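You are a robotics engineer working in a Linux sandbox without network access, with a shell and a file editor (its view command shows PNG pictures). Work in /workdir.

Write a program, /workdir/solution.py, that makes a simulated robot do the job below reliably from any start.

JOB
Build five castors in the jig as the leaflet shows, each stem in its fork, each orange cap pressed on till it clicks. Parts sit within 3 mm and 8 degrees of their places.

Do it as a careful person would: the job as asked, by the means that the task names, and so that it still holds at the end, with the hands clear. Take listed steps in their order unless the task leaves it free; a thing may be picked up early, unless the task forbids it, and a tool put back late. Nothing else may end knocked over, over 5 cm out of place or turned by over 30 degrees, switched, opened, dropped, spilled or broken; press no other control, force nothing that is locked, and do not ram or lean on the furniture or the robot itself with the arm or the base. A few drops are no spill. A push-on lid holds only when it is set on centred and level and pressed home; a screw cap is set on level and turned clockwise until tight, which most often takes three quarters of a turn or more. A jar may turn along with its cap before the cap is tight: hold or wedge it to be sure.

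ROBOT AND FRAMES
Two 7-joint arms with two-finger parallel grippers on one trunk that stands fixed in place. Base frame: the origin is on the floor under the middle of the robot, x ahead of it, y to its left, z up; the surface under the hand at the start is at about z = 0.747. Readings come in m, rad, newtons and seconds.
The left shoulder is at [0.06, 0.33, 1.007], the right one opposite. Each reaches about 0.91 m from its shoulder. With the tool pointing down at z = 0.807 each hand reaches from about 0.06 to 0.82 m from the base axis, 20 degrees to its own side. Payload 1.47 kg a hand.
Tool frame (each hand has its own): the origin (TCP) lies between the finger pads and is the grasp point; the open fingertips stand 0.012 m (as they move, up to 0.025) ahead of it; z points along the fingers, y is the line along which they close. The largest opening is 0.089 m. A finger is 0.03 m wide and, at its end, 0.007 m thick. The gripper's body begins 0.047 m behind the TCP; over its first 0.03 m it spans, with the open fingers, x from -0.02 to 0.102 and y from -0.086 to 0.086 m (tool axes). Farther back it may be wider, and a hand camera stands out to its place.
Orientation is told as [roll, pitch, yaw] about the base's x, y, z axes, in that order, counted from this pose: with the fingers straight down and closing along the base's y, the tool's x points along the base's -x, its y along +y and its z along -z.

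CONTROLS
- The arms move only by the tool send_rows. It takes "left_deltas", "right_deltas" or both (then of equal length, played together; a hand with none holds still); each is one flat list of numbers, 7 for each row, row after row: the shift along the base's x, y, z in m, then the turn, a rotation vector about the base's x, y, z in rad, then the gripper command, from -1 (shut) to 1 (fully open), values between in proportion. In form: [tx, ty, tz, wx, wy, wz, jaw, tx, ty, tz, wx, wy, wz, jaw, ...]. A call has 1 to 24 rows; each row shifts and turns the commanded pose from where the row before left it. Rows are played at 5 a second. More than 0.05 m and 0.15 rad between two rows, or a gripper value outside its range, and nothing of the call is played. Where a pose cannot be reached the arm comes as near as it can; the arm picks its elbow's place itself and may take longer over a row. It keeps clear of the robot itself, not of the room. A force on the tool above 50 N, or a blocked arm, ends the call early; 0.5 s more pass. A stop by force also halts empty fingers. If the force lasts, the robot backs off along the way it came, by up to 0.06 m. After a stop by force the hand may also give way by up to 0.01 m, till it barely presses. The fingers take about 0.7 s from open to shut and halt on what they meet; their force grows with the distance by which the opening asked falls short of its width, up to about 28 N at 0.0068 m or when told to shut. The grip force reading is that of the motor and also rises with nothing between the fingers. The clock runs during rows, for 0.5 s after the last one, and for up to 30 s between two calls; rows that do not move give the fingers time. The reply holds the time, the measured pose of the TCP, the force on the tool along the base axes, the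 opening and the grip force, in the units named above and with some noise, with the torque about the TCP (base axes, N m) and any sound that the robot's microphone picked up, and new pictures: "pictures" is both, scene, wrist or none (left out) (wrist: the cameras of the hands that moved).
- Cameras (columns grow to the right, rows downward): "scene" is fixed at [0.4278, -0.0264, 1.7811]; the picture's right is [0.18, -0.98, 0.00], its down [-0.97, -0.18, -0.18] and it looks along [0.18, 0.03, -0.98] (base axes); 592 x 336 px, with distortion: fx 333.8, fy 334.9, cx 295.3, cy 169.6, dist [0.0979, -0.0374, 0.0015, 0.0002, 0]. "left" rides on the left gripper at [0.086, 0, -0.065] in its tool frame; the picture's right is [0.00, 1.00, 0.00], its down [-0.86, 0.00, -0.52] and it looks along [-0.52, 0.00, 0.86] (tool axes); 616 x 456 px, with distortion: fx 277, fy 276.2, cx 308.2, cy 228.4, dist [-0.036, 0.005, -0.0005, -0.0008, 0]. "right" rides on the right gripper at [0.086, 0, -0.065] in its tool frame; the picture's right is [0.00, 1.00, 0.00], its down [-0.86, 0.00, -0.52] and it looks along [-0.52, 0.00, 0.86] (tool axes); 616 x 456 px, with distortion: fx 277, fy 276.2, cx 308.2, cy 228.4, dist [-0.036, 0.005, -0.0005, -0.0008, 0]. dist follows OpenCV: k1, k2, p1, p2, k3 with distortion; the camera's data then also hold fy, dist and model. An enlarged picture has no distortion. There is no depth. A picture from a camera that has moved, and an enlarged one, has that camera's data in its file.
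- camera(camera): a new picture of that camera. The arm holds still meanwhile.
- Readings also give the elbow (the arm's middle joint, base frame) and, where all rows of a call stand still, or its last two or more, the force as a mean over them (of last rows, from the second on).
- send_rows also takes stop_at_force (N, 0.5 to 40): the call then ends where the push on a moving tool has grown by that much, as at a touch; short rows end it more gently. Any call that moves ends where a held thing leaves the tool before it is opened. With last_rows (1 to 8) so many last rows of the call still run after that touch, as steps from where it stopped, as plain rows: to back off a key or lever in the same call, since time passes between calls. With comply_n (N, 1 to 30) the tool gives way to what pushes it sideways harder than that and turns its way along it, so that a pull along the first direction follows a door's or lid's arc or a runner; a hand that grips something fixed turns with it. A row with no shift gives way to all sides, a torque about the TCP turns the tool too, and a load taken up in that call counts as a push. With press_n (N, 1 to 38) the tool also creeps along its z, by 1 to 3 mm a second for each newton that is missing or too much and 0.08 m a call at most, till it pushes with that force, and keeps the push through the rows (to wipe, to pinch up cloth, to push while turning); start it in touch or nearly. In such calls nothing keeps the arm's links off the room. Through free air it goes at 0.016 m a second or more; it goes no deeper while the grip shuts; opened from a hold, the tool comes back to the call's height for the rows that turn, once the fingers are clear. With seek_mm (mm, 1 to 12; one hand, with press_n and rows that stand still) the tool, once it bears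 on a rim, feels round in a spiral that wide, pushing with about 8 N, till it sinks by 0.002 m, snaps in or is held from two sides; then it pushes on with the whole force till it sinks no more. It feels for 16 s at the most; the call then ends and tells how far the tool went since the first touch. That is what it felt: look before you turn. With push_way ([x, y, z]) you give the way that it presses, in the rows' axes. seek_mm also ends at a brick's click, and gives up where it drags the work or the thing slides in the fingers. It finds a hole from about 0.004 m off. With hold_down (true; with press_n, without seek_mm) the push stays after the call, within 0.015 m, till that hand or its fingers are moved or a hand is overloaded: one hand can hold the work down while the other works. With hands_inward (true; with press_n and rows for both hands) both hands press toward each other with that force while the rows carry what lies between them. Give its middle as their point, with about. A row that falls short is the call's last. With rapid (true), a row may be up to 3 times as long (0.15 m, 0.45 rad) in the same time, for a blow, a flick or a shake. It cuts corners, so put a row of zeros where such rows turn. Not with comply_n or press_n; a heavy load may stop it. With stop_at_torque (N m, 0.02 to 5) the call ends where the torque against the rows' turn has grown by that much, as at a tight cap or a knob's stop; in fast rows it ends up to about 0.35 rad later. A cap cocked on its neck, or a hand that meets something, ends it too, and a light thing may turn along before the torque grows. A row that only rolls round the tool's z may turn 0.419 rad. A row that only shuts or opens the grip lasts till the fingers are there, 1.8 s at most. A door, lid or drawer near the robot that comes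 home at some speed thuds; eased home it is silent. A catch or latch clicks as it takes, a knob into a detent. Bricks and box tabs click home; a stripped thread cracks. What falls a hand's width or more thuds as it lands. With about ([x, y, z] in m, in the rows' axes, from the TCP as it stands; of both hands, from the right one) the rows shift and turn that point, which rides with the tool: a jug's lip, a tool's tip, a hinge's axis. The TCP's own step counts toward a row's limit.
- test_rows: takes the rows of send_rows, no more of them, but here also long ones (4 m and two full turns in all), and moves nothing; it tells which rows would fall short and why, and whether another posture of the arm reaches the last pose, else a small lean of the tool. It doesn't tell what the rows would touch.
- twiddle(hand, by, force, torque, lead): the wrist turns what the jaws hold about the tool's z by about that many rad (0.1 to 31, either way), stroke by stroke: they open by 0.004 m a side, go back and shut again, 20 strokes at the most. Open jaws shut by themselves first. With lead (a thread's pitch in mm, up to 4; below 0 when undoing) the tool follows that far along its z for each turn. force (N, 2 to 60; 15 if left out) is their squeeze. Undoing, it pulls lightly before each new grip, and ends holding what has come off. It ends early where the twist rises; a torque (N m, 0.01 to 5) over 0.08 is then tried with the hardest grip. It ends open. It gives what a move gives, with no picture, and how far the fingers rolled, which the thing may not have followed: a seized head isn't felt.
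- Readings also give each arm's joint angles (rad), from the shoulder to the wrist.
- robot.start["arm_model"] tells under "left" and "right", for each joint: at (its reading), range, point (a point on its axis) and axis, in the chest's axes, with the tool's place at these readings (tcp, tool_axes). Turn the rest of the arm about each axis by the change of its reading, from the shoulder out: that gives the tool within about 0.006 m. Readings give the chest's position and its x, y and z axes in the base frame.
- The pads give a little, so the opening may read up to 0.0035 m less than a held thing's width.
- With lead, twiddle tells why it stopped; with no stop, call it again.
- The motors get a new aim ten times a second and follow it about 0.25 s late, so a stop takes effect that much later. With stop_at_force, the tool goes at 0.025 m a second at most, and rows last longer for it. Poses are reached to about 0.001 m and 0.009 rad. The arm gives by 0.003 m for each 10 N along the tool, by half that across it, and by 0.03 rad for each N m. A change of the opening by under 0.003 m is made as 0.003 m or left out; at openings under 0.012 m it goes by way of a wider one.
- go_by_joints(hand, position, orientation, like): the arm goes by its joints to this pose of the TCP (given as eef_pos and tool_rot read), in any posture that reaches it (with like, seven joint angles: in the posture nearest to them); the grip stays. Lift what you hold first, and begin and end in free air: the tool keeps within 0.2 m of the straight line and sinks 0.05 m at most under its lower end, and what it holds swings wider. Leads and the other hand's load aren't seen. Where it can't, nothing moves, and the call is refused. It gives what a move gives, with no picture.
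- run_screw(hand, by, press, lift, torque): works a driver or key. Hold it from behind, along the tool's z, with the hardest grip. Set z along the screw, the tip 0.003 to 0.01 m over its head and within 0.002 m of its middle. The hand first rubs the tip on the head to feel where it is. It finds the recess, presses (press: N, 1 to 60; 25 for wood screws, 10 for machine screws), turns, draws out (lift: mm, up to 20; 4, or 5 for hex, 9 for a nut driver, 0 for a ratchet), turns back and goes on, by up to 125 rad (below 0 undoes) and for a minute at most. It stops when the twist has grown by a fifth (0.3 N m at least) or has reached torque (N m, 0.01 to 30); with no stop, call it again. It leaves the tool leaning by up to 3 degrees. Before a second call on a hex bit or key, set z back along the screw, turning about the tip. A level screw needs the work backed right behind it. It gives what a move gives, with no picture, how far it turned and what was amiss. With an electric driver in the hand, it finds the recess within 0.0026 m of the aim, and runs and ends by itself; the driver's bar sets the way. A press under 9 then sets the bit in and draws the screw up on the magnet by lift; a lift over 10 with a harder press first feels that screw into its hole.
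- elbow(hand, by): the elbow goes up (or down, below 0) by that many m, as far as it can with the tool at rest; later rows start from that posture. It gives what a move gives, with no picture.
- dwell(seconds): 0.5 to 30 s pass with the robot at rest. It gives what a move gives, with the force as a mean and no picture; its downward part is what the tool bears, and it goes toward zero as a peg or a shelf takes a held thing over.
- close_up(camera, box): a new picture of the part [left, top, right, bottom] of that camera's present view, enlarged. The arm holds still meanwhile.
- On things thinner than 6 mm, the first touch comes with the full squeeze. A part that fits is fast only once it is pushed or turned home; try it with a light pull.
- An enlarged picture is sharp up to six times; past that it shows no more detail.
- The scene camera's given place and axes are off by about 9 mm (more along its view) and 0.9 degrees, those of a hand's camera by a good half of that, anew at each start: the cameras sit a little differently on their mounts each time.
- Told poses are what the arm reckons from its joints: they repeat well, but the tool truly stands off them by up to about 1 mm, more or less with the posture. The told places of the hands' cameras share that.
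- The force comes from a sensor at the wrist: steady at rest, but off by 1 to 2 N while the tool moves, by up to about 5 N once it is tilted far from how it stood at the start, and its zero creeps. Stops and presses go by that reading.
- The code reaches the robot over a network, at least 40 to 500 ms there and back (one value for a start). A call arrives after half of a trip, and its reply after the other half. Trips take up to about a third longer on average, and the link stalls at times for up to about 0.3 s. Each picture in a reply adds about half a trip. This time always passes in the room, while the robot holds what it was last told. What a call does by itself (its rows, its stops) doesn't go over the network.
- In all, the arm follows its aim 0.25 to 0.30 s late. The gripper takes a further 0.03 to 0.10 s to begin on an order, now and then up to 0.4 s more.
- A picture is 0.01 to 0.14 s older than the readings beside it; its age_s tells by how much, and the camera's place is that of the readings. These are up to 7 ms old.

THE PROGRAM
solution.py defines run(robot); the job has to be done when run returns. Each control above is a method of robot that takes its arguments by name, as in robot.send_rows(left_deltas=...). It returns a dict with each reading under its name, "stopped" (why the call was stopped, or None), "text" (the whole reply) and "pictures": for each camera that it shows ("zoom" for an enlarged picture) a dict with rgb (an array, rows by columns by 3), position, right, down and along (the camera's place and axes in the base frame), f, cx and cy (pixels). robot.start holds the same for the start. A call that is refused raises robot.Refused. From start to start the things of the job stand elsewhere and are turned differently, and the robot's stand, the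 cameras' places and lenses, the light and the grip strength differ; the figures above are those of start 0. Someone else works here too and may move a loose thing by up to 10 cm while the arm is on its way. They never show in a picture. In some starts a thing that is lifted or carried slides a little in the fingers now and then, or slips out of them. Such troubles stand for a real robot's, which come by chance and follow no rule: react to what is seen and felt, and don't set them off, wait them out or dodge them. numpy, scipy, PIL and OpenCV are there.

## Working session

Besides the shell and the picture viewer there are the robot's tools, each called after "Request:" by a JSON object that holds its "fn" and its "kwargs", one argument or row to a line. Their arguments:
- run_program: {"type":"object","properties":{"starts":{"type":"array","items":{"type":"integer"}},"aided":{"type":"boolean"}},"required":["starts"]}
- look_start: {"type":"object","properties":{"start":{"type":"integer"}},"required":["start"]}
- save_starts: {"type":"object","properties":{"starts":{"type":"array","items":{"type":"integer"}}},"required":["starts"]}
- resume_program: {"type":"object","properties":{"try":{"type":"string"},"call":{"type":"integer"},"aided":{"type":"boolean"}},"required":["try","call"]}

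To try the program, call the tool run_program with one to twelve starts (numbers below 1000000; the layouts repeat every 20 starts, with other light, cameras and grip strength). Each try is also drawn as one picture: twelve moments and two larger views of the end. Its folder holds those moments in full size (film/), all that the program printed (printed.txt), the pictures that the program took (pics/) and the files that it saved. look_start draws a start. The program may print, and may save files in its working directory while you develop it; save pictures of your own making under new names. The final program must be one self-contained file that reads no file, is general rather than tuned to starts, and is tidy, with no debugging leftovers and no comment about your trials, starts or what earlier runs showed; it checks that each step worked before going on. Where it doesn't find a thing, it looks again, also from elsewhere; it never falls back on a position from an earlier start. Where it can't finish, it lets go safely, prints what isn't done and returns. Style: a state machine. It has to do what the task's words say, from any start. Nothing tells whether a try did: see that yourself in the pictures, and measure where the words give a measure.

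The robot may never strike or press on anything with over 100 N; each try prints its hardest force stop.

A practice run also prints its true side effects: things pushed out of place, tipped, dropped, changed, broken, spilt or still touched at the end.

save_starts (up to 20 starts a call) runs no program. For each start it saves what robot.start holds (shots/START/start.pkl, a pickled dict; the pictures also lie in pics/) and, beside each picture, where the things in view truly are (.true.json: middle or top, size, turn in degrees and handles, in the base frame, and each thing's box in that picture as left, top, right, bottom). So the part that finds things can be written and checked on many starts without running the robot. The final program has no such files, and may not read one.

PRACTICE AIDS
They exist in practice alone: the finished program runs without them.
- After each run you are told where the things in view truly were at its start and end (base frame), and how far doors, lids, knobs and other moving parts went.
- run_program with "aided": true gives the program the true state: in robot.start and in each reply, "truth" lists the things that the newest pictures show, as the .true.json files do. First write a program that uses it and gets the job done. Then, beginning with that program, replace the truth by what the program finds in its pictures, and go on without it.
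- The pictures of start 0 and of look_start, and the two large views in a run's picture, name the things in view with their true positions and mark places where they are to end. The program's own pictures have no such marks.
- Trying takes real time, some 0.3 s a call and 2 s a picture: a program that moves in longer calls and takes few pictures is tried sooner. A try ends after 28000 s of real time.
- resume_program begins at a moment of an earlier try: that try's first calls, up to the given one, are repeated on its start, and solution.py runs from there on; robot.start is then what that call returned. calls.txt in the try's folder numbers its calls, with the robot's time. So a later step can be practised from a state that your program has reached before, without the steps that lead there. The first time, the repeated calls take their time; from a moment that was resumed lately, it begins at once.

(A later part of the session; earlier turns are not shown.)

```bash
cd /workdir; ls; ls dev; cat dev/p1_geometry.py; cat dev/p2_vision.py
```

```text
dev
pics
runs
shots
solution.py
start0
base.py
cal006.pkl
cam.py
e1.py
e2.py
e3.py
m1.py
m2.py
m3.py
m4.py
m5.py
m6.py
m7.py
mont.py
p1_geometry.py
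p2_vision.py
util.py
xl.npy
xr.npy
"""Builds five twin-wheel castors in the jig, in the order of the leaflet:
axle wheels into the rings, bodies on the axles, plain wheels, then the caps."""
import math
from dataclasses import dataclass, field

import cv2
import numpy as np
from scipy import ndimage
from scipy.optimize import least_squares
from scipy.spatial.transform import Rotation

# ---------------------------------------------------------------------------
# Geometry
# ---------------------------------------------------------------------------

MM = 0.001
UP = np.array([0.0, 0.0, 1.0])
TOOL_DOWN = np.diag([-1.0, 1.0, -1.0])


def turn(vector):
    return Rotation.from_rotvec(vector).as_matrix()


def wrap(angle, period=2 * math.pi):
    return (angle + period / 2) % period - period / 2


def heading(angle):
    return np.array([math.cos(angle), math.sin(angle), 0.0])


def tool_axes(yaw, lean):
    """The tool turned about the vertical, its fingers leaning away from the camera."""
    return turn(UP * yaw) @ turn([0, -lean, 0]) @ TOOL_DOWN


@dataclass
class Pose:
    p: np.ndarray
    R: np.ndarray

    @staticmethod
    def level(p, yaw=0.0):
        return Pose(np.array(p, float), turn(UP * yaw))

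    def __call__(self, points):
        return np.asarray(points) @ self.R.T + self.p

    def __matmul__(self, other):
        return Pose(self(other.p), self.R @ other.R)

    def inverse(self):
        return Pose(-self.R.T @ self.p, self.R.T)

    def moved(self, twist):
        """Shifted by twist[:3] and turned about its own origin by twist[3:]."""
        return Pose(self.p + twist[:3], turn(twist[3:]) @ self.R)

    @property
    def yaw(self):
        return math.atan2(self.R[1, 0] - self.R[0, 1], self.R[0, 0] + self.R[1, 1])

    @property
    def tilt(self):
        return math.acos(np.clip(self.R[2, 2], -1, 1))


# ---------------------------------------------------------------------------
# Shapes of the parts (mm; origin in the middle of the part, z along the axle)
# ---------------------------------------------------------------------------

GREY, BLUE, ORANGE = range(3)


@dataclass
class Outline:
    """A convex solid, or a loop on a face; sign tells whether its inside is higher
    (1) or lower (-1) in the picture's channel than its outside, or either (0)."""
    points: np.ndarray
    channel: int = GREY
    sign: int = -1
    face: np.ndarray = None
    hole: bool = False


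def loop(radius, z, count=40, start=0.0, end=360.0):
    a = np.radians(np.linspace(start, end, count, endpoint=end - start < 360))
    return np.stack([radius * np.cos(a), radius * np.sin(a), np.full(count, z)], 1) * MM


def lathe(*profile):
    return np.vstack([loop(radius, z) for radius, z in profile])


def along_stem(*profile):
    return lathe(*profile)[:, [2, 0, 1]] + STEM_OFFSET


def prism(corners, half):
    return np.array([(x, y, z) for x, y in corners for z in (-half, half)]) * MM


def hood_piece(start, end):
    return np.vstack([loop(r, z, 4, start, end) for r in (27.5, 30) for z in (-17, 17)])


STEM_OFFSET = np.array([0, -18, 0]) * MM

TYRE = Outline(lathe((22.5, -8), (24.3, -6), (25, -2.5), (25, 2.5), (24.3, 6), (22.5, 8)), sign=0)
WHEEL_FACES = [Outline(loop(21, 8), face=UP), Outline(loop(21, -8), face=-UP)]
AXLE = Outline(lathe((4, 8), (4, 48), (3, 49)), sign=0)
PLAIN_WHEEL_SHAPE = [TYRE, *WHEEL_FACES]
AXLE_WHEEL_SHAPE = [TYRE, AXLE, *WHEEL_FACES]
BODY_SHAPE = [
    Outline(lathe((21, -6), (22, -5), (22, 5), (21, 6))),
    Outline(prism([(0, -21.5), (17, -25), (33, -25), (32, -11), (29, -4), (0, 0)], 5.5)),
    Outline(along_stem((4, 16), (8, 20), (8, 42))),
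    Outline(along_stem((5.5, 42), (5.5, 62), (4, 64.5)), sign=0),
    *(Outline(hood_piece(a, a + 21)) for a in (-8, 13, 34, 55)),
    Outline(prism([(0, 0), (28, -4), (25, 14), (14, 25), (7, 27)], 5.5)),
]
CAP_SHAPE = [Outline(lathe((11, -5.5), (11, 3.5), (9.3, 5.5)), ORANGE, 1)]
RING_SHAPE = [Outline(lathe((30, 0), (30, 4.3)), BLUE, 1),
              Outline(loop(25.6, 0), BLUE, -1, UP, hole=True), Outline(loop(26.1, 4.3), BLUE, -1, UP, hole=True)]


# ---------------------------------------------------------------------------
# Seeing
# ---------------------------------------------------------------------------

def fingertip(gap):
    """How far the fingertips stand ahead of the TCP; they swing on 55 mm links."""
    return math.sqrt(0.055 ** 2 - (gap / 2 - 0.0089) ** 2) - 0.030


class View:
    """One picture of a hand camera, with the pose of the tool that carried it."""

    def __init__(self, picture, tool, gap, mount):
        self.tool, self.gap = tool, gap
        axes = np.array([picture['right'], picture['down'], picture['along']], float).T
        self.told = Pose(np.array(picture['position'], float), Rotation.from_matrix(axes).as_matrix())
        self.focal = np.array([picture['f'], picture.get('fy', picture['f'])])
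        self.centre = np.array([picture['cx'], picture['cy']])
        self.dist = np.array(picture.get('dist', np.zeros(5)), float)
        self.remount(mount)
        rgb = cv2.GaussianBlur(np.asarray(picture['rgb'], np.float32), (0, 0), 0.6) + 6
        r, g, b = cv2.split(rgb)
        self.channels = np.stack([(r + g + b) / 3, (b - r) / (b + r), (r - g) / (r + g)])

    def remount(self, mount):
        self.camera = self.told @ Pose(mount[:3], turn(mount[3:]))

    def project(self, points):
        q = (points - self.camera.p) @ self.camera.R
        x, y = np.moveaxis(q[..., :2] / np.maximum(q[..., 2:], 0.005), -1, 0)
        k1, k2, p1, p2, k3 = self.dist
        rr = np.minimum(x * x + y * y, 4)
        gain = 1 + rr * (k1 + rr * (k2 + rr * k3))
        u = x * gain + 2 * p1 * x * y + p2 * (rr + 2 * x * x)
        v = y * gain + 2 * p2 * x * y + p1 * (rr + 2 * y * y)
        return np.stack([u, v], -1) * self.focal + self.centre

    def values(self, channel, pixels):
        index = np.broadcast_to(channel, pixels.shape[:-1])
        return ndimage.map_coordinates(self.channels, [index, pixels[..., 1], pixels[..., 0]],
                                       order=1, mode='nearest')

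    def shows(self, points, margin=6):
        """Which points lie in the picture and are not behind the gripper."""
        pixels = self.project(points)
        size = np.array(self.channels.shape[:0:-1])
        clear = ((pixels > margin) & (pixels < size - margin)).all(-1)
        to_tool = self.tool.inverse()
        eye = to_tool(self.camera.p)
        way = to_tool(points) - eye + 1e-9
        tip, pad = fingertip(self.gap), self.gap / 2
        boxes = [((-0.03, -0.09, -0.09), (0.024, 0.09, -0.045))]
        for side in (-1, 1):
            for inner, outer, back, front in ((0, 0.009, 0.045, 0), (0, 0.016, 0.045, 0.014),
                                              (0.002, 0.045, 0.09, 0.036)):
                boxes.append(((-0.0155, side * (pad + inner), tip - back),
                              (0.0155, side * (pad + outer), tip - front)))
        for a, b in boxes:
            ta, tb = (np.array(a) - eye) / way, (np.array(b) - eye) / way
            enter, leave = np.minimum(ta, tb).max(-1), np.maximum(ta, tb).min(-1)
            clear &= (enter > leave) | (enter > 1.15) | (leave < 0)
        return clear

    def plan(self, channel, low, high, z, step):
        """The picture laid out on the level plane at z, and where it shows that plane."""
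        x, y = np.meshgrid(np.arange(low[0], high[0], step), np.arange(low[1], high[1], step), indexing='ij')
        points = np.stack([x, y, np.full_like(x, z)], -1)
        return self.values(channel, self.project(points)), self.shows(points)


def hull_of(pixels):
    return cv2.convexHull(pixels.astype(np.float32), returnPoints=False)[:, 0]


def sides_of(polygon):
    """Length and outward normal of each side of a convex polygon."""
    side = np.roll(polygon, -1, 0) - polygon
    length = np.linalg.norm(side, axis=1) + 1e-9
    normal = np.stack([side[:, 1], -side[:, 0]], 1) / length[:, None]
    return length, normal * np.sign(np.sum((polygon - polygon.mean(0)) * normal))


def inside(polygon, pixels, margin):
    normal = sides_of(polygon)[1]
    return (pixels @ normal.T - (polygon * normal).sum(1) < margin).all(-1)


def silhouettes(view, things):
    """The polygons that things, given as (shape, pose), cover in the picture."""
    pixels = [view.project(pose(o.points)) for shape, pose in things for o in shape if o.face is None]
    return [p[hull_of(p)] for p in pixels]


class Edges:
    """Points along the edges that a shape should show in a view."""

    def __init__(self, view, shape, pose, screens=(), spacing=3.0):
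        self.view = view
        eye = pose.inverse()(view.camera.p)
        drawn = [o for o in shape if o.face is None or o.face @ (eye - o.points[0]) > 0.02]
        pixels = [view.project(pose(o.points)) for o in drawn]
        hulls = [hull_of(p) for p in pixels]
        solids = {k: pixels[k][hulls[k]] for k, o in enumerate(drawn) if o.face is None}
        covered = silhouettes(view, screens)
        columns = []
        for k, outline in enumerate(drawn):
            corners = outline.points[hulls[k]]
            length, normal = sides_of(pixels[k][hulls[k]])
            run = np.r_[0, np.cumsum(length)]
            at = np.linspace(0, run[-1], int(np.clip(run[-1] / spacing, 12, 150)), endpoint=False)
            side = np.searchsorted(run, at, 'right') - 1
            share = ((at - run[side]) / length[side])[:, None]
            points = corners[side] * (1 - share) + np.roll(corners, -1, 0)[side] * share
            spots = view.project(pose(points))
            keep = view.shows(pose(points))
            for j, polygon in solids.items():
                if j != k and (drawn[j] is AXLE or (outline.face is None and outline is not AXLE)):
                    keep &= ~inside(polygon, spots, 1.0)
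            for j, other in enumerate(drawn):
                if j != k and outline.hole and other.hole:
                    keep &= inside(pixels[j][hulls[j]], spots, 0.0)
            for polygon in covered:
                keep &= ~inside(polygon, spots, 3.0)
            count = keep.sum()
            columns.append((points[keep], normal[side][keep], np.full(count, outline.channel),
                            np.full(count, outline.sign), np.full(count, k)))
        self.points, self.normals, self.channel, self.sign, self.outline = map(np.concatenate, zip(*columns))

    def contrast(self, pixels, reach):
        """The step across each edge, in the sense expected, 1 being a clear edge."""
        extra = (slice(None),) + (None,) * (pixels.ndim - 2)
        offset, channel, sign = self.normals[extra] * reach, self.channel[extra], self.sign[extra]
        inner, outer = self.view.values(channel, pixels - offset), self.view.values(channel, pixels + offset)
        step = np.where(sign == 0, np.abs(inner - outer), sign * (inner - outer))
        return step, step / np.where(channel == GREY, 0.12 * (inner + outer), 0.10)

    def match(self, poses, reach=2.5):
        """How well the picture agrees with the shape at each of these poses (0 to 1)."""
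        R, p = np.array([q.R for q in poses]), np.array([q.p for q in poses])
        pixels = self.view.project(np.einsum('kij,nj->nki', R, self.points) + p)
        weight = np.where(self.sign == 0, 0.4, 1.0)
        return weight @ np.clip(self.contrast(pixels, reach)[1], -0.5, 1) / max(weight.sum(), 8)

    def snap(self, pose, width):
        """Finds the true edge within width pixels of each point."""
        steps = np.arange(-width - 0.5, width + 0.6, 0.5)
        pixels = self.view.project(pose(self.points))
        step, strength = self.contrast(pixels[:, None] + steps[:, None] * self.normals[:, None], 1.0)
        peak = (step[:, 1:-1] >= step[:, :-2]) & (step[:, 1:-1] >= step[:, 2:])
        merit = peak * np.minimum(strength[:, 1:-1], 2.5) * np.exp(-0.5 * (steps[1:-1] / width) ** 2)
        best, row = np.argmax(merit, 1) + 1, np.arange(len(pixels))
        before, top, after = (step[row, best + k] for k in (-1, 0, 1))
        self.offset = steps[best] + 0.25 * (before - after) / np.minimum(before - 2 * top + after, -1e-9)
        self.offset = np.clip(self.offset, -width - 1, width + 1)
        self.target = pixels + self.offset[:, None] * self.normals
        self.found = merit[row, best - 1] > 0.25
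        self.weight = self.found * np.minimum(strength[row, best], 1) * np.where(self.sign == 0, 0.6, 1)
        return self

    def misfit(self, pose):
        return self.weight * ((self.view.project(pose(self.points)) - self.target) * self.normals).sum(1)


@dataclass
class Fit:
    pose: Pose
    support: float
    count: int


def fit(views, shape, pose, freedom, screens=(), widths=(5, 3, 2, 2)):
    """Moves the shape along the twists in freedom, each as long as the pose may
    well be off, till its edges lie on those of the pictures."""
    start, freedom = pose, np.array(freedom, float)
    amount = np.zeros(len(freedom))
    for width in widths:
        edges = [Edges(view, shape, pose, screens).snap(pose, width) for view in views]

        def misfit(x):
            trial = start.moved(x @ freedom)
            return np.concatenate([e.misfit(trial) for e in edges] + [0.3 * x])

        amount = least_squares(misfit, amount, loss='cauchy', f_scale=width / 5, max_nfev=12).x
        pose = start.moved(amount @ freedom)
    edges = [Edges(view, shape, pose, screens).snap(pose, 2) for view in views]
    good = np.concatenate([e.found & (np.abs(e.offset) < 1.2) for e in edges])
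    weight = np.concatenate([np.where(e.sign == 0, 0.4, 1.0) for e in edges])
    return Fit(pose, float(weight @ good / max(weight.sum(), 15)), len(good))


def scan(view, shape, pose, freedom, counts, screens=()):
    """The best of a grid of poses that spans each twist of freedom both ways."""
    axes = np.meshgrid(*(np.linspace(-1, 1, n) if n > 1 else [0.0] for n in counts), indexing='ij')
    twists = np.stack([a.ravel() for a in axes], 1) @ np.array(freedom, float)
    poses = [Pose(pose.p + t[:3], R @ pose.R) for t, R in zip(twists, turn(twists[:, 3:]))]
    match = Edges(view, shape, pose, screens, spacing=5).match(poses)
    return poses[int(np.argmax(match))], float(match.max())


def shift(way, length):
    return np.r_[np.asarray(way) * length, 0, 0, 0]


def spin(axis, angle):
    return np.r_[0, 0, 0, np.asarray(axis) * angle]


def on_plane(length):
    return [shift([1, 0, 0], length), shift([0, 1, 0], length)]
```

```bash
cd /workdir; cat dev/base.py; cat dev/e2.py; cat dev/e3.py; cat dev/util.py; cat dev/m7.py; cat dev/mont.py
```

```text
import numpy as np, pickle, os, math, time
from scipy.spatial.transform import Rotation as Rot
np.set_printoptions(precision=4, suppress=True, linewidth=200)
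R0 = np.diag([-1., 1, -1])
def rot(yaw=0, lean=0):
    return Rot.from_euler('yz', [-lean, yaw]).as_matrix() @ R0
def ext(gap): return 0.012 + math.sqrt(0.055**2 - (gap/2 - 0.0089)**2) - 0.042
LOG = []
class Arm:
    def __init__(s, robot, hand):
        s.robot, s.hand = robot, hand
        s.yaw = 0; s.truth = robot.start.get('truth')
        s.read(robot.start); s.want = s.gap
    def read(s, r):
        h = s.hand
        if r.get('truth'): s.truth = r['truth']
        if h + '_eef_pos' not in r:
            LOG.append((h, {**s.r, **r})); return r
        s.p = np.array(r[h + '_eef_pos']); s.R = Rot.from_euler('xyz', r[h + '_tool_rot']).as_matrix() @ R0
        y = math.atan2(-s.R[0, 1], s.R[1, 1]); s.yaw += (y - s.yaw + math.pi) % (2 * math.pi) - math.pi
        s.lean = math.asin(-s.R[2, 0]); s.gap = r[h + '_finger_gap']
        s.r = r
        LOG.append((h, r))
        return r
    def send(s, rows, pictures='none', aim=None, tag='', **kw):
        jaw = min(1, 2 * s.want / 0.0888 - 1); h = s.hand
        while rows:
            part, rows = rows[:24], rows[24:]
            r = s.robot.send_rows(**{h + '_deltas': [float(x) for q in part for x in (*q, jaw)]}, pictures=pictures if not rows else 'none', **kw)
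            s.read(r)
            ex = [l for l in r['text'].split('\n') if not l.startswith(('left_', 'right_', 'chest', 't:')) and 'allow' not in l]
            if r['stopped'] or any('reach' in l for l in ex): break
        print(h[0], tag, r['t'], s.p, '' if aim is None else np.round((s.p - aim) * 1e3, 1), 'y%.2f l%.3f' % (s.yaw, s.lean), 'F', r[h + '_force'], 'gap', s.gap, r[h + '_finger_force'], 'j7', r[h + '_joint angles'][6], r['stopped'] or '', ex or '', [k for k in r if not k.startswith(('left_', 'right_', 'chest')) and k not in ('t','text','stopped','pictures','truth') and 'allow' not in k] or '')
        return r
    def go(s, *poses, gap=None, step=0.04, extra=0, **kw):
        if gap is not None: s.want = gap
        a = np.r_[s.p, s.yaw, s.lean]; p, R = s.p, s.R; rows = []
        for b in poses:
            b = np.array(b, float)
            n = max(1, math.ceil(np.linalg.norm((b - a)[:3]) / step), math.ceil(np.linalg.norm((b - a)[3:]) / 0.13))
            for k in range(1, n + 1):
                c = a + (b - a) * k / n; Q = rot(*c[3:])
                rows.append(np.r_[c[:3] - p, Rot.from_matrix(Q @ R.T).as_rotvec()]); p, R = c[:3], Q
            a = b
        return s.send(rows + [np.zeros(6)] * extra, aim=p, **kw)
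    def shift(s, d, step=0.04, extra=0, **kw):
        d = np.array(d, float); n = max(1, math.ceil(np.linalg.norm(d) / step))
        return s.send([np.r_[d / n, 0, 0, 0]] * n + [np.zeros(6)] * extra, **kw)
    def jaw(s, gap, **kw):
        s.want = gap
        return s.send([np.zeros(6)], **kw)
    def zoom(s, box):
        return s.read(s.robot.close_up(camera=s.hand, box=box))
def dump():
    pickle.dump(LOG, open('log.pkl', 'wb'))
def pose(G, d, gap, yaw, lean, up=0):
    return np.r_[np.array(G) + rot(yaw, lean)[:, 2] * (d - ext(gap)) + [0, 0, up], yaw, lean]
RINGS = np.array([[.505, -.105], [.505, -.02], [.505, .065], [.61, -.0625], [.61, .0225]]); ZP = 0.752
def show(A, name, near):
    for t in A.truth:
        if t['name'] == name and np.linalg.norm(np.array(t['centre'][:2]) - near[:2]) < 0.04: print('      TRUE', t['name'], t['centre'], t['yaw'], t['tilt'], t['foot_top_z'])
def near(A, name, xy):
    return min((t for t in A.truth if t['name'] == name), key=lambda t: np.linalg.norm(np.array(t['centre'][:2]) - xy))
def cycle(A, name, xy, hG, d, width, opening, yaw, lean, ring, foot, yaw2, off=0, fixed=False, cap=False, ride=0.075):
    print('---', name)
    A.go(pose([xy[0]-0.01, xy[1], 0.748 + hG], d, width, yaw, lean, 0.08), gap=opening, pictures='wrist', extra=2, tag='look')
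    c = np.array(xy if fixed else near(A, name, xy)['centre'][:2])
    o = lambda y: rot(y)[:2, 1] * off
    G = np.r_[c + o(yaw), 0.748 + hG]
    A.go(pose(G, d, width, yaw, lean, 0.045), pictures='wrist', extra=2, tag='hover')
    A.go(pose(G, d, width, yaw, lean), step=0.005, stop_at_force=6, pictures='wrist', tag='down'); show(A, name, c)
    A.jaw(0, pictures='wrist', tag='grip'); show(A, name, c)
    A.shift([0, 0, 0.03], step=0.01, pictures='wrist', tag='lift'); show(A, name, c)
    T = np.r_[RINGS[ring] + o(yaw2), foot + hG]
    H = 0.748 + hG + ride
    A.go(pose(np.r_[G[:2], H], d, width, yaw, lean), pose(np.r_[0.6, G[1], H], d, width, yaw, lean), pose(np.r_[0.6, G[1], H], d, width, yaw2, lean), pose(np.r_[T[:2], H], d, width, yaw2, lean), pictures='wrist', extra=2, tag='carry'); show(A, name, T)
    A.zoom([168, 170, 448, 380])
    A.go(pose(np.r_[T[:2], 0.764 + hG if foot < 0.76 else 0.815 + hG], d, width, yaw2, lean), pictures='wrist', extra=2, tag='over'); show(A, name, T)
    A.shift([0, 0, pose(T, d, width, yaw2, lean)[2] - A.p[2] - 0.003], step=0.002, stop_at_force=6, pictures='wrist', tag='insert %.4f' % pose(T, d, width, yaw2, lean)[2]); show(A, name, T)
    if cap:
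        for f in (12, 24, 36):
            A.send([np.zeros(6)] * 6, press_n=f, push_way=[0, 0, -1], pictures='wrist', tag='press %d' % f); show(A, name, T)
    A.jaw(opening, pictures='wrist', tag='open'); show(A, name, T)
    A.shift([0, 0, 0.07], step=0.02, pictures='wrist', tag='up'); show(A, name, T)
def run(robot):
    L, R = Arm(robot, 'left'), Arm(robot, 'right')
    PL, PR = [0.5, 0.42, 0.95, 0.6, 0], [0.5, -0.42, 0.95, -0.6, 0]
    try:
        R.go(PR)
        cycle(L, 'axle wheel', [0.5, 0.17], 0.043, 0.015, 0.007, 0.034, 0.1, 0, 1, ZP, 0.3)
        cycle(L, 'axle wheel', [0.815, 0.163], 0.043, 0.015, 0.007, 0.034, 0.0, 0.26, 3, ZP, 0.3)
        L.go(PL)
        cycle(R, 'castor body', [0.495, -0.1975], 0.019, 0.006, 0.052, 0.064, 0.35, 0, 1, ZP + 0.0055, 0.35 - 1.5 * math.pi, off=-0.004, fixed=True, ride=0.085)
        R.go([0.55, -0.15, 0.92, 0, 0])
        cycle(R, 'castor body', [0.815, -0.1975], 0.019, 0.0035, 0.052, 0.064, 0.35, 0.24, 3, ZP + 0.0055, 0.35 - 1.5 * math.pi, off=-0.004, fixed=True, ride=0.085)
        R.go([0.55, -0.15, 0.92, -2, 0], PR)
        cycle(L, 'plain wheel', [0.5, 0.245], 0.008, 0.006, 0.05, 0.062, 0.1, 0, 1, ZP + 0.033, 0.6, ride=0.085)
        cycle(L, 'plain wheel', [0.802, 0.243], 0.008, 0.003, 0.05, 0.062, 0.0, 0.24, 3, ZP + 0.033, 0.6, ride=0.085)
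        L.go(PL)
        cycle(R, 'axle cap', [0.515, -0.302], 0.0055, 0.004, 0.022, 0.036, 0.0, 0, 1, ZP + 0.049, 0, cap=True, ride=0.085)
    finally:
        dump()
def vp(pt, yaw, lean, D, b=0.16):
    be = 0.543 + lean - b; h = np.array([math.cos(yaw), math.sin(yaw), 0])
    cam = np.array(pt) + D * (-math.sin(be) * h + [0, 0, math.cos(be)])
    return np.r_[cam - rot(yaw, lean) @ [0.086, 0, -0.064], yaw, lean]
def run(robot):
    L, R = Arm(robot, 'left'), Arm(robot, 'right')
    PL, PR = [0.5, 0.42, 0.97, 0.6, 0], [0.5, -0.42, 0.97, -0.6, 0]
    J = [0.55, -0.02, 0.755]
    try:
        R.go(PR)
        for y, l, D in ((0.1, 0, .26), (0.1, .4, .21), (0.3, 0, .17), (1.5, 0.35, .22), (1.5, -0.3, .22), (2.9, 0, .2)):
            L.go(vp(J, y, l, D), pictures='wrist', extra=2)
        L.go(vp([0.54, 0.2, 0.76], 0.2, 0, 0.17), pictures='wrist', extra=2)
        L.go(vp([0.72, 0.2, 0.76], 0.1, 0.25, 0.19), pictures='wrist', extra=2)
        L.go(PL)
        for y, l, D in ((0.0, 0, .26), (0.0, .4, .21), (-0.3, 0, .17), (-1.5, 0.35, .22), (-1.5, -0.3, .22), (-2.9, 0, .2), (-4.36, 0, .19)):
            R.go(vp(J, y, l, D), pictures='wrist', extra=2)
        R.go(vp([0.54, -0.22, 0.76], 0.3, 0, 0.17), pictures='wrist', extra=2)
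        R.go(vp([0.72, -0.22, 0.76], 0.3, 0.25, 0.19), pictures='wrist', extra=2)
    finally:
        dump()
import sys, pickle, glob
sys.path.insert(0,'/workdir/dev')
from mont import mont
exec(open('/workdir/dev/p1_geometry.py').read()); exec(open('/workdir/dev/p2_vision.py').read())
np.set_printoptions(precision=4, suppress=True, linewidth=200)
def load(run):
    out = []
    for h, r in pickle.load(open(f'/workdir/runs/{run}/log.pkl', 'rb')):
        for c, p in (r.get('pictures') or {}).items():
            if r['t'] > 0: out.append((h, c, p, r))
    return out
def mkview(d, mount):
    h,c,p,r=d
    v=View(p, Pose(np.array(r[h+'_eef_pos']), Rotation.from_euler('xyz', r[h+'_tool_rot']).as_matrix()@TOOL_DOWN), r[h+'_finger_gap'], mount); v.rgb=np.asarray(p['rgb']); v.r=r
    return v
def overlay(v, items, half=90, k=2, at=None, screens=()):
    c=v.project(items[0][1].p if at is None else at)
    M=np.array([[k,0,k*(half-c[0])],[0,k,k*(half-c[1])]],float)
    im=cv2.warpAffine((255*(v.rgb/255.)**0.7).astype(np.uint8),M,(2*half*k,2*half*k),flags=cv2.INTER_CUBIC)
    for shape,pose in items:
        e=Edges(v,shape,pose,screens).snap(pose,2)
        for u,g in zip(v.project(pose(e.points)),e.found&(abs(e.offset)<1.2)):
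            q=M@np.r_[u,1]; cv2.circle(im,(int(round(q[0])),int(round(q[1]))),1,(0,255,0) if g else (255,0,0),-1)
    return im
from util import *
import time
RINGS = np.array([[.505, -.105], [.505, -.02], [.505, .065], [.61, -.0625], [.61, .0225]])
def calib(ds, mode):
    V=[mkview(d,np.zeros(6)) for d in ds]
    x=np.zeros(19)
    def poses(x):
        if mode=='rigid':
            J=Pose.level([0.55+x[7],x[8]-0.02,0.752+x[6]],x[9]); return [J@Pose.level([r[0]-0.55,r[1]+0.02,0]) for r in RINGS]
        return [Pose.level([*(r+x[7+2*j:9+2*j]),0.752+x[6]]) for j,r in enumerate(RINGS)]
    # coarse: shift of the whole pattern in each view
    T=[]
    for v in V:
        sh=[Outline(o.points+[*(r-[0.55,-0.02]),0],BLUE,1) for r in RINGS for o in RING_SHAPE[:1]]
        P,_=scan(v,sh,Pose.level([0.55,-0.02,0.752]),on_plane(0.014)+[shift(UP,0.012)],(15,15,7))
        T.append([fit([v],RING_SHAPE,P@Pose.level([*(r-[0.55,-0.02]),0]),on_plane(0.003)+[shift(UP,0.003)]).pose for r in RINGS])
    for it,w in enumerate((2,3,2,2)):
        E=[(Edges(v,RING_SHAPE,P,spacing=5).snap(P,w),j) for k,v in enumerate(V) for j,P in enumerate(T[k] if it==0 else poses(x))]
        def f(x):
            for v in V: v.remount(x[:6])
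            Ps=poses(x)
            return np.concatenate([e.misfit(Ps[j])+e.weight*e.sign*x[17] for e,j in E]+[x[:17]*20,x[17:]*0.1])
        x=least_squares(f,x,loss='cauchy',f_scale=5 if it==0 else w/5,x_scale=1e-3).x; r=f(x)
    return x,np.median(abs(r[r!=0])),np.array([p.p for p in poses(x)])
OUT={}
for run,hands in (('006_start6','lr'),('006_start15','lr'),('006_start16','lr'),('006_start8','l'),('006_start1','l')):
    D=load(run)
    for h in hands:
        ds=[d for d in D if d[0][0]==h]
        for mode in ('free','rigid'):
            t0=time.time(); x,m,P=calib(ds[:-2],mode); OUT[run,h,mode]=x
            E=[]
            for d in ds[-2:]:
                v=mkview(d,x[:6])
                for t in v.r['truth']:
                    if t['name']=='axle cap': continue
                    sh,dz={'axle wheel':(AXLE_WHEEL_SHAPE,-0.0205),'plain wheel':(PLAIN_WHEEL_SHAPE,0),'castor body':(BODY_SHAPE,0)}[t['name']]
                    Q=Pose.level(np.array(t['centre'])+[0,0,dz+x[6]],np.radians(t['yaw']+90))
                    if t['name']=='castor body': Q.p=Q([-0.0205,-0.001,0])
                    if np.linalg.norm(Q.p[:2]-v.tool.p[:2]+[0.01,0])>0.075: continue
                    F=fit([v],sh,Q,on_plane(0.003)+[spin(UP,0.1)]); E.append((F.pose.p-Q.p)[:2]*1e3)
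            print(run[4:],h,mode,np.round(x[:3]*1e3,1),np.degrees(x[3:6]).round(2),'z%.1f bias%.2f res%.2f'%(x[6]*1e3,x[17],m),np.round((P[:,:2]-RINGS)*1e3,1).ravel(),'test',np.round(np.mean(E,0),1),np.round(np.std(E,0),1),round(time.time()-t0))
pickle.dump(OUT,open('dev/cal006.pkl','wb'))
import sys
from PIL import Image
def mont(files, out, cols=2, scale=1.0):
    ims=[Image.open(f).convert('RGB') if isinstance(f,str) else Image.fromarray(f) for f in files]
    w=max(i.size[0] for i in ims); h=max(i.size[1] for i in ims)
    W=Image.new('RGB',(w*cols,h*((len(ims)+cols-1)//cols)))
    for k,i in enumerate(ims): W.paste(i,((k%cols)*w,(k//cols)*h))
    if scale!=1: W=W.resize((int(W.size[0]*scale),int(W.size[1]*scale)),Image.LANCZOS)
    W.save(out)
if __name__=='__main__':
    mont(sys.argv[4:],sys.argv[1],int(sys.argv[2]),float(sys.argv[3]))
```

View /workdir/start0/pics/000_scene.png

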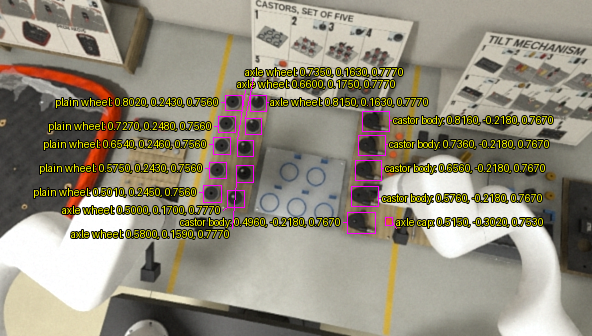

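```bash
cd /workdir; ls runs runs/006_start6 runs/006_start6/pics | head -80; ls runs/005_start0/pics | wc -l; cat dev/m5.py; cat runs/005_start0/printed.txt | cut -c1-220 | head -70
```

```text
runs:
002_start0
003_start0
004_start0
005_start0
006_start1
006_start15
006_start16
006_start5
006_start6
006_start8

runs/006_start6:
calls.txt
film
film.png
log.pkl
pics
printed.txt
solution.py

runs/006_start6/pics:
000_left.json
000_left.png
000_right.json
000_right.png
000_scene.json
000_scene.png
002_left.json
002_left.png
003_left.json
003_left.png
005_left.json
005_left.png
006_left.json
006_left.png
007_left.json
007_left.png
009_left.json
009_left.png
010_left.json
010_left.png
012_left.json
012_left.png
014_right.json
014_right.png
016_right.json
016_right.png
017_right.json
017_right.png
018_right.json
018_right.png
020_right.json
020_right.png
021_right.json
021_right.png
023_right.json
023_right.png
026_right.json
026_right.png
027_right.json
027_right.png
166
from util import *
import time
D=load('005_start0'); xr=np.load('dev/xr.npy')[:6]
# left mount from the known rings
RINGS = np.array([[.505, -.105], [.505, -.02], [.505, .065], [.61, -.0625], [.61, .0225]])
D4=load('004_start0')
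V=[mkview(d,np.zeros(6)) for d in [D4[17],D4[18],D4[21],D4[24],D[5],D[7],D[4],D[10]]]
x=np.zeros(6)
for w in (10,8,5,3,2,2):
    E=[(Edges(v,RING_SHAPE,P).snap(P,w),P) for v in V for P in [Pose.level([*r,0.7523]) for r in RINGS]]
    def f(x):
        for v in V: v.remount(x)
        return np.concatenate([e.misfit(P) for e,P in E])
    x=least_squares(f,x,loss='cauchy',f_scale=w/5,x_scale=1e-3).x; r=f(x)
print(x[:3]*1e3,np.degrees(x[3:]),np.median(abs(r[r!=0]))); np.save('dev/xl.npy',x); M={'left':x,'right':xr}
S={'axle wheel':(AXLE_WHEEL_SHAPE,-0.0205),'plain wheel':(PLAIN_WHEEL_SHAPE,0),'castor body':(BODY_SHAPE,0),'axle cap':(CAP_SHAPE,0)}
ims=[]
for k,name,xy in ((1,'axle wheel',(.5,.17)),(5,'axle wheel',(.505,-.02)),(45,'plain wheel',(.5,.245)),(49,'plain wheel',(.505,-.02)),(22,'castor body',(.5,-.2)),(27,'castor body',(.52,-.02)),(38,'castor body',(.63,-.06)),(67,'axle cap',(.5,-.3)),(71,'axle cap',(.5,0))):
    v=mkview(D[k],M[D[k][0]]); t=min((t for t in v.r['truth'] if t['name']==name),key=lambda t:np.linalg.norm(np.array(t['centre'][:2])-xy))
    sh,dz=S[name]; P=Pose.level(np.array(t['centre'])+[0,0,dz],np.radians(t['yaw']+90))
    if name=='castor body': P.p=P([-0.0207,-0.0013,0])
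    t0=time.time(); F=fit([v],sh,P,on_plane(0.003)+[spin(UP,0.1)]); t1=time.time()-t0
    G=fit([v],sh,P,on_plane(0.003)+[spin(UP,0.1),shift(UP,0.003),spin(v.tool.R[:,1],0.1)])
    print(name,(F.pose.p-P.p)*1e3,np.degrees(F.pose.yaw-P.yaw).round(1),round(F.support,2),F.count,'|',(G.pose.p-P.p)*1e3,np.degrees(G.pose.tilt).round(1),t['tilt'],round(G.support,2),round(t1,2))
    ims.append(overlay(v,[(sh,F.pose)],half=110,at=F.pose([0.015,0,0]) if name=='castor body' else None))
mont(ims,'pics/a.png',3)
r  1.6 [ 0.4999 -0.4197  0.9497] [-0.1  0.3 -0.3] y-0.60 l-0.000 F [0.5, 0.2, 0.0] gap 0.0888 0.1 j7 -2.251   
--- axle wheel
l look 3.9 [0.4899 0.1699 0.8803] [-0.1 -0.1 -0.4] y0.10 l-0.000 F [0.0, 0.2, -0.1] gap 0.0339 0.1 j7 -2.705   
l hover 5.2 [0.5005 0.1705 0.846 ] [0.5 0.5 0.3] y0.10 l-0.000 F [-0.2, 0.2, 0.0] gap 0.0339 0.2 j7 -2.742   
l down 7.9 [0.5001 0.17   0.8009] [0.1 0.  0.2] y0.10 l-0.000 F [0.2, 0.1, -0.2] gap 0.0339 0.0 j7 -2.782   
      TRUE axle wheel [0.5, 0.17, 0.777] -88.0 0 [0.748, 0.805]
l grip 9.2 [0.5001 0.1699 0.8011]  y0.10 l-0.000 F [0.1, 0.1, -0.1] gap 0.0081 28.1 j7 -2.782   
      TRUE axle wheel [0.5, 0.17, 0.777] -88.0 0 [0.748, 0.805]
l lift 10.5 [0.5002 0.1701 0.8311]  y0.10 l-0.000 F [0.0, 0.0, -0.5] gap 0.0081 28.1 j7 -2.758   
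      TRUE axle wheel [0.5, 0.17, 0.807] -88.0 0 [0.778, 0.836]
l carry 14.2 [ 0.5051 -0.0202  0.8755] [ 0.1 -0.2 -0.2] y0.29 l-0.000 F [0.0, 0.2, -0.5] gap 0.0081 27.5 j7 -2.253   
      TRUE axle wheel [0.505, -0.02, 0.851] -76.0 0 [0.822, 0.88]
l over 15.9 [ 0.5052 -0.0197  0.8163] [ 0.2  0.3 -0.4] y0.30 l0.003 F [-0.1, 0.1, -0.5] gap 0.0081 28.3 j7 -2.257   
      TRUE axle wheel [0.505, -0.019, 0.792] -76.0 0 [0.763, 0.821]
l insert 0.8047 18.5 [ 0.5054 -0.0204  0.8052]  y0.30 l0.003 F [0.2, -0.3, 0.3] gap 0.0081 28.3 j7 -2.258 stopped in row 8 (left hand): the force on the tool changed by as much as was asked; the commanded pose now lies o
      TRUE axle wheel [0.505, -0.02, 0.781] -76.0 0 [0.752, 0.81]
l open 19.6 [ 0.5054 -0.0204  0.8051]  y0.30 l0.003 F [0.1, -0.1, -0.1] gap 0.0336 0.0 j7 -2.258   
      TRUE axle wheel [0.506, -0.02, 0.781] -76.0 0 [0.752, 0.809]
l up 21.1 [ 0.5056 -0.0205  0.8749]  y0.30 l0.003 F [0.2, 0.2, -0.2] gap 0.0336 0.1 j7 -2.234   
      TRUE axle wheel [0.506, -0.02, 0.781] -76.0 0 [0.752, 0.809]
--- axle wheel
l look 24.0 [0.8017 0.1634 0.8807] [-0.8  0.4  0.3] y-0.00 l0.255 F [0.1, 0.0, 0.1] gap 0.0336 0.0 j7 -2.937   
l hover 25.3 [0.8127 0.1628 0.846 ] [ 0.2 -0.2  0.6] y-0.00 l0.266 F [0.2, 0.1, 0.2] gap 0.0336 0.0 j7 -2.932   
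l down 28.1 [0.8129 0.1625 0.7991] [ 0.4 -0.5 -1.3] y-0.00 l0.257 F [0.3, 0.0, 0.3] gap 0.0336 0.1 j7 -2.929   
      TRUE axle wheel [0.815, 0.163, 0.777] -90.0 0 [0.748, 0.805]
l grip 29.2 [0.8129 0.1628 0.7994]  y-0.00 l0.255 F [0.1, 0.2, 0.0] gap 0.0081 28.0 j7 -2.929   
      TRUE axle wheel [0.815, 0.163, 0.777] -90.0 0 [0.748, 0.805]
l lift 30.5 [0.8129 0.1629 0.8289]  y-0.00 l0.255 F [-0.1, 0.1, -1.0] gap 0.0081 28.3 j7 -2.927   
      TRUE axle wheel [0.815, 0.163, 0.806] -90.0 0 [0.778, 0.835]
l carry 35.1 [ 0.6079 -0.0632  0.8757] [0.3 0.  0.3] y0.31 l0.260 F [-0.1, 0.1, -0.4] gap 0.0081 27.8 j7 -2.119   
      TRUE axle wheel [0.61, -0.062, 0.853] -69.0 1 [0.824, 0.882]
l over 36.7 [ 0.6076 -0.0628  0.816 ] [-0.   0.4 -0.4] y0.30 l0.260 F [0.0, 0.1, -0.6] gap 0.0081 27.5 j7 -2.103   
      TRUE axle wheel [0.609, -0.062, 0.793] -69.0 1 [0.764, 0.822]
l insert 0.8044 39.0 [ 0.6081 -0.0633  0.8035]  y0.30 l0.260 F [-0.1, 0.6, 2.1] gap 0.0081 28.2 j7 -2.098   
      TRUE axle wheel [0.61, -0.062, 0.781] -69.0 0 [0.752, 0.81]
l open 40.1 [ 0.608  -0.0635  0.8025]  y0.30 l0.260 F [0.3, 0.0, -0.1] gap 0.0336 0.1 j7 -2.098   
      TRUE axle wheel [0.61, -0.062, 0.781] -69.0 0 [0.752, 0.809]
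l up 41.6 [ 0.6075 -0.0631  0.8719]  y0.30 l0.258 F [0.1, 0.2, -0.5] gap 0.0336 0.1 j7 -2.128   
      TRUE axle wheel [0.61, -0.062, 0.781] -69.0 0 [0.752, 0.809]
l  44.9 [0.4998 0.4204 0.9506] [-0.2  0.4  0.6] y0.60 l0.003 F [-0.3, -0.1, -0.4] gap 0.0336 0.0 j7 -2.709   
--- castor body
r look 47.6 [ 0.4842 -0.1981  0.8635] [-0.8 -0.6  0.2] y0.35 l-0.000 F [-0.1, 0.0, -0.2] gap 0.0639 0.0 j7 -2.599   
r hover 48.9 [ 0.4959 -0.2008  0.8279] [-0.5  0.5 -0.4] y0.35 l-0.002 F [-0.1, 0.0, 0.0] gap 0.0639 0.1 j7 -2.576   
r down 51.4 [ 0.4974 -0.2024  0.7828] [ 1.  -1.1 -0.5] y0.35 l0.000 F [0.0, -0.2, 0.0] gap 0.0639 0.0 j7 -2.534   
      TRUE castor body [0.496, -0.218, 0.767] -180.0 0 [0.75, 0.784]
r grip 53.1 [ 0.4973 -0.2022  0.7831]  y0.35 l0.000 F [-0.1, -0.2, 0.1] gap 0.0513 28.1 j7 -2.534   
      TRUE castor body [0.497, -0.219, 0.767] -180.0 0 [0.75, 0.784]
r lift 54.5 [ 0.4972 -0.2019  0.8131]  y0.35 l0.000 F [0.0, 0.0, -0.5] gap 0.0513 27.4 j7 -2.573   
      TRUE castor body [0.497, -0.218, 0.797] -180.0 0 [0.78, 0.814]
r carry 66.5 [ 0.5091 -0.0193  0.8687] [ 0.3 -0.7  0.4] y-4.36 l0.002 F [-0.1, -0.1, -0.4] gap 0.0513 28.2 j7 1.993   
      TRUE castor body [0.526, -0.02, 0.852] -90.0 1 [0.835, 0.87]
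r over 68.2 [ 0.5081 -0.0192  0.7985] [-0.7 -0.6 -0.8] y-4.36 l0.002 F [0.1, 0.1, -0.4] gap 0.0513 27.8 j7 2.059   
      TRUE castor body [0.525, -0.019, 0.783] -90.0 2 [0.765, 0.801]
r insert 0.7928 70.2 [ 0.5089 -0.0187  0.7933]  y-4.36 l-0.000 F [-0.2, -0.1, 0.5] gap 0.0513 27.9 j7 2.063 stopped in row 5 (right hand): the force on the tool changed by as much as was asked; the commanded pose now lie
      TRUE castor body [0.526, -0.019, 0.777] -90.0 1 [0.76, 0.795]
r open 71.3 [ 0.5089 -0.0187  0.7933]  y-4.36 l-0.000 F [-0.1, -0.2, 0.0] gap 0.0639 0.2 j7 2.065   
      TRUE castor body [0.525, -0.019, 0.777] -90.0 0 [0.76, 0.794]
r up 72.8 [ 0.5083 -0.0188  0.8631]  y-4.36 l-0.000 F [0.1, -0.2, -0.2] gap 0.0639 0.1 j7 2.002   
      TRUE castor body [0.525, -0.019, 0.777] -90.0 0 [0.76, 0.794]
r  80.9 [ 0.5491 -0.1503  0.9214] [-0.9 -0.3  1.4] y0.00 l0.003 F [-0.2, -0.4, 0.3] gap 0.0639 0.1 j7 -2.309   
--- castor body
r look 83.4 [ 0.8015 -0.2003  0.8649] [ 0.7 -1.3 -0.3] y0.35 l0.239 F [-0.1, 0.2, -0.1] gap 0.0639 0.1 j7 -3.009   
r hover 84.7 [ 0.8119 -0.2027  0.8304] [-0.3  0.1  0.2] y0.35 l0.239 F [-0.2, 0.0, -0.1] gap 0.0639 0.0 j7 -3.039   
r down 87.4 [ 0.8124 -0.2026  0.7857] [0.2 0.2 0.5] y0.35 l0.239 F [-0.1, -0.1, -0.2] gap 0.0639 0.2 j7 -3.033   
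      TRUE castor body [0.816, -0.218, 0.767] -180.0 0 [0.75, 0.784]
r grip 89.2 [ 0.8123 -0.2024  0.7855]  y0.35 l0.239 F [0.1, 0.0, -0.1] gap 0.0513 27.5 j7 -3.033   
      TRUE castor body [0.816, -0.217, 0.767] -180.0 1 [0.749, 0.784]
r lift 90.5 [ 0.8119 -0.2031  0.8146]  y0.35 l0.237 F [0.0, -0.1, -0.8] gap 0.0513 28.0 j7 -3.04   
      TRUE castor body [0.816, -0.218, 0.796] -180.0 1 [0.779, 0.814]
r carry 102.8 [ 0.617  -0.0659  0.8707] [ 1.7 -0.6  0.5] y-4.37 l0.241 F [0.2, 0.4, -0.7] gap 0.0507 27.5 j7 1.653   
```

```bash
cd /workdir; P=runs/006_start6/pics; python3 dev/mont.py pics/a.png 3 0.8 $P/002_left.png $P/005_left.png $P/007_left.png $P/010_left.png $P/012_left.png $P/018_right.png $P/023_right.png $P/026_right.png $P/027_right.png
```

```text
(no output)
```

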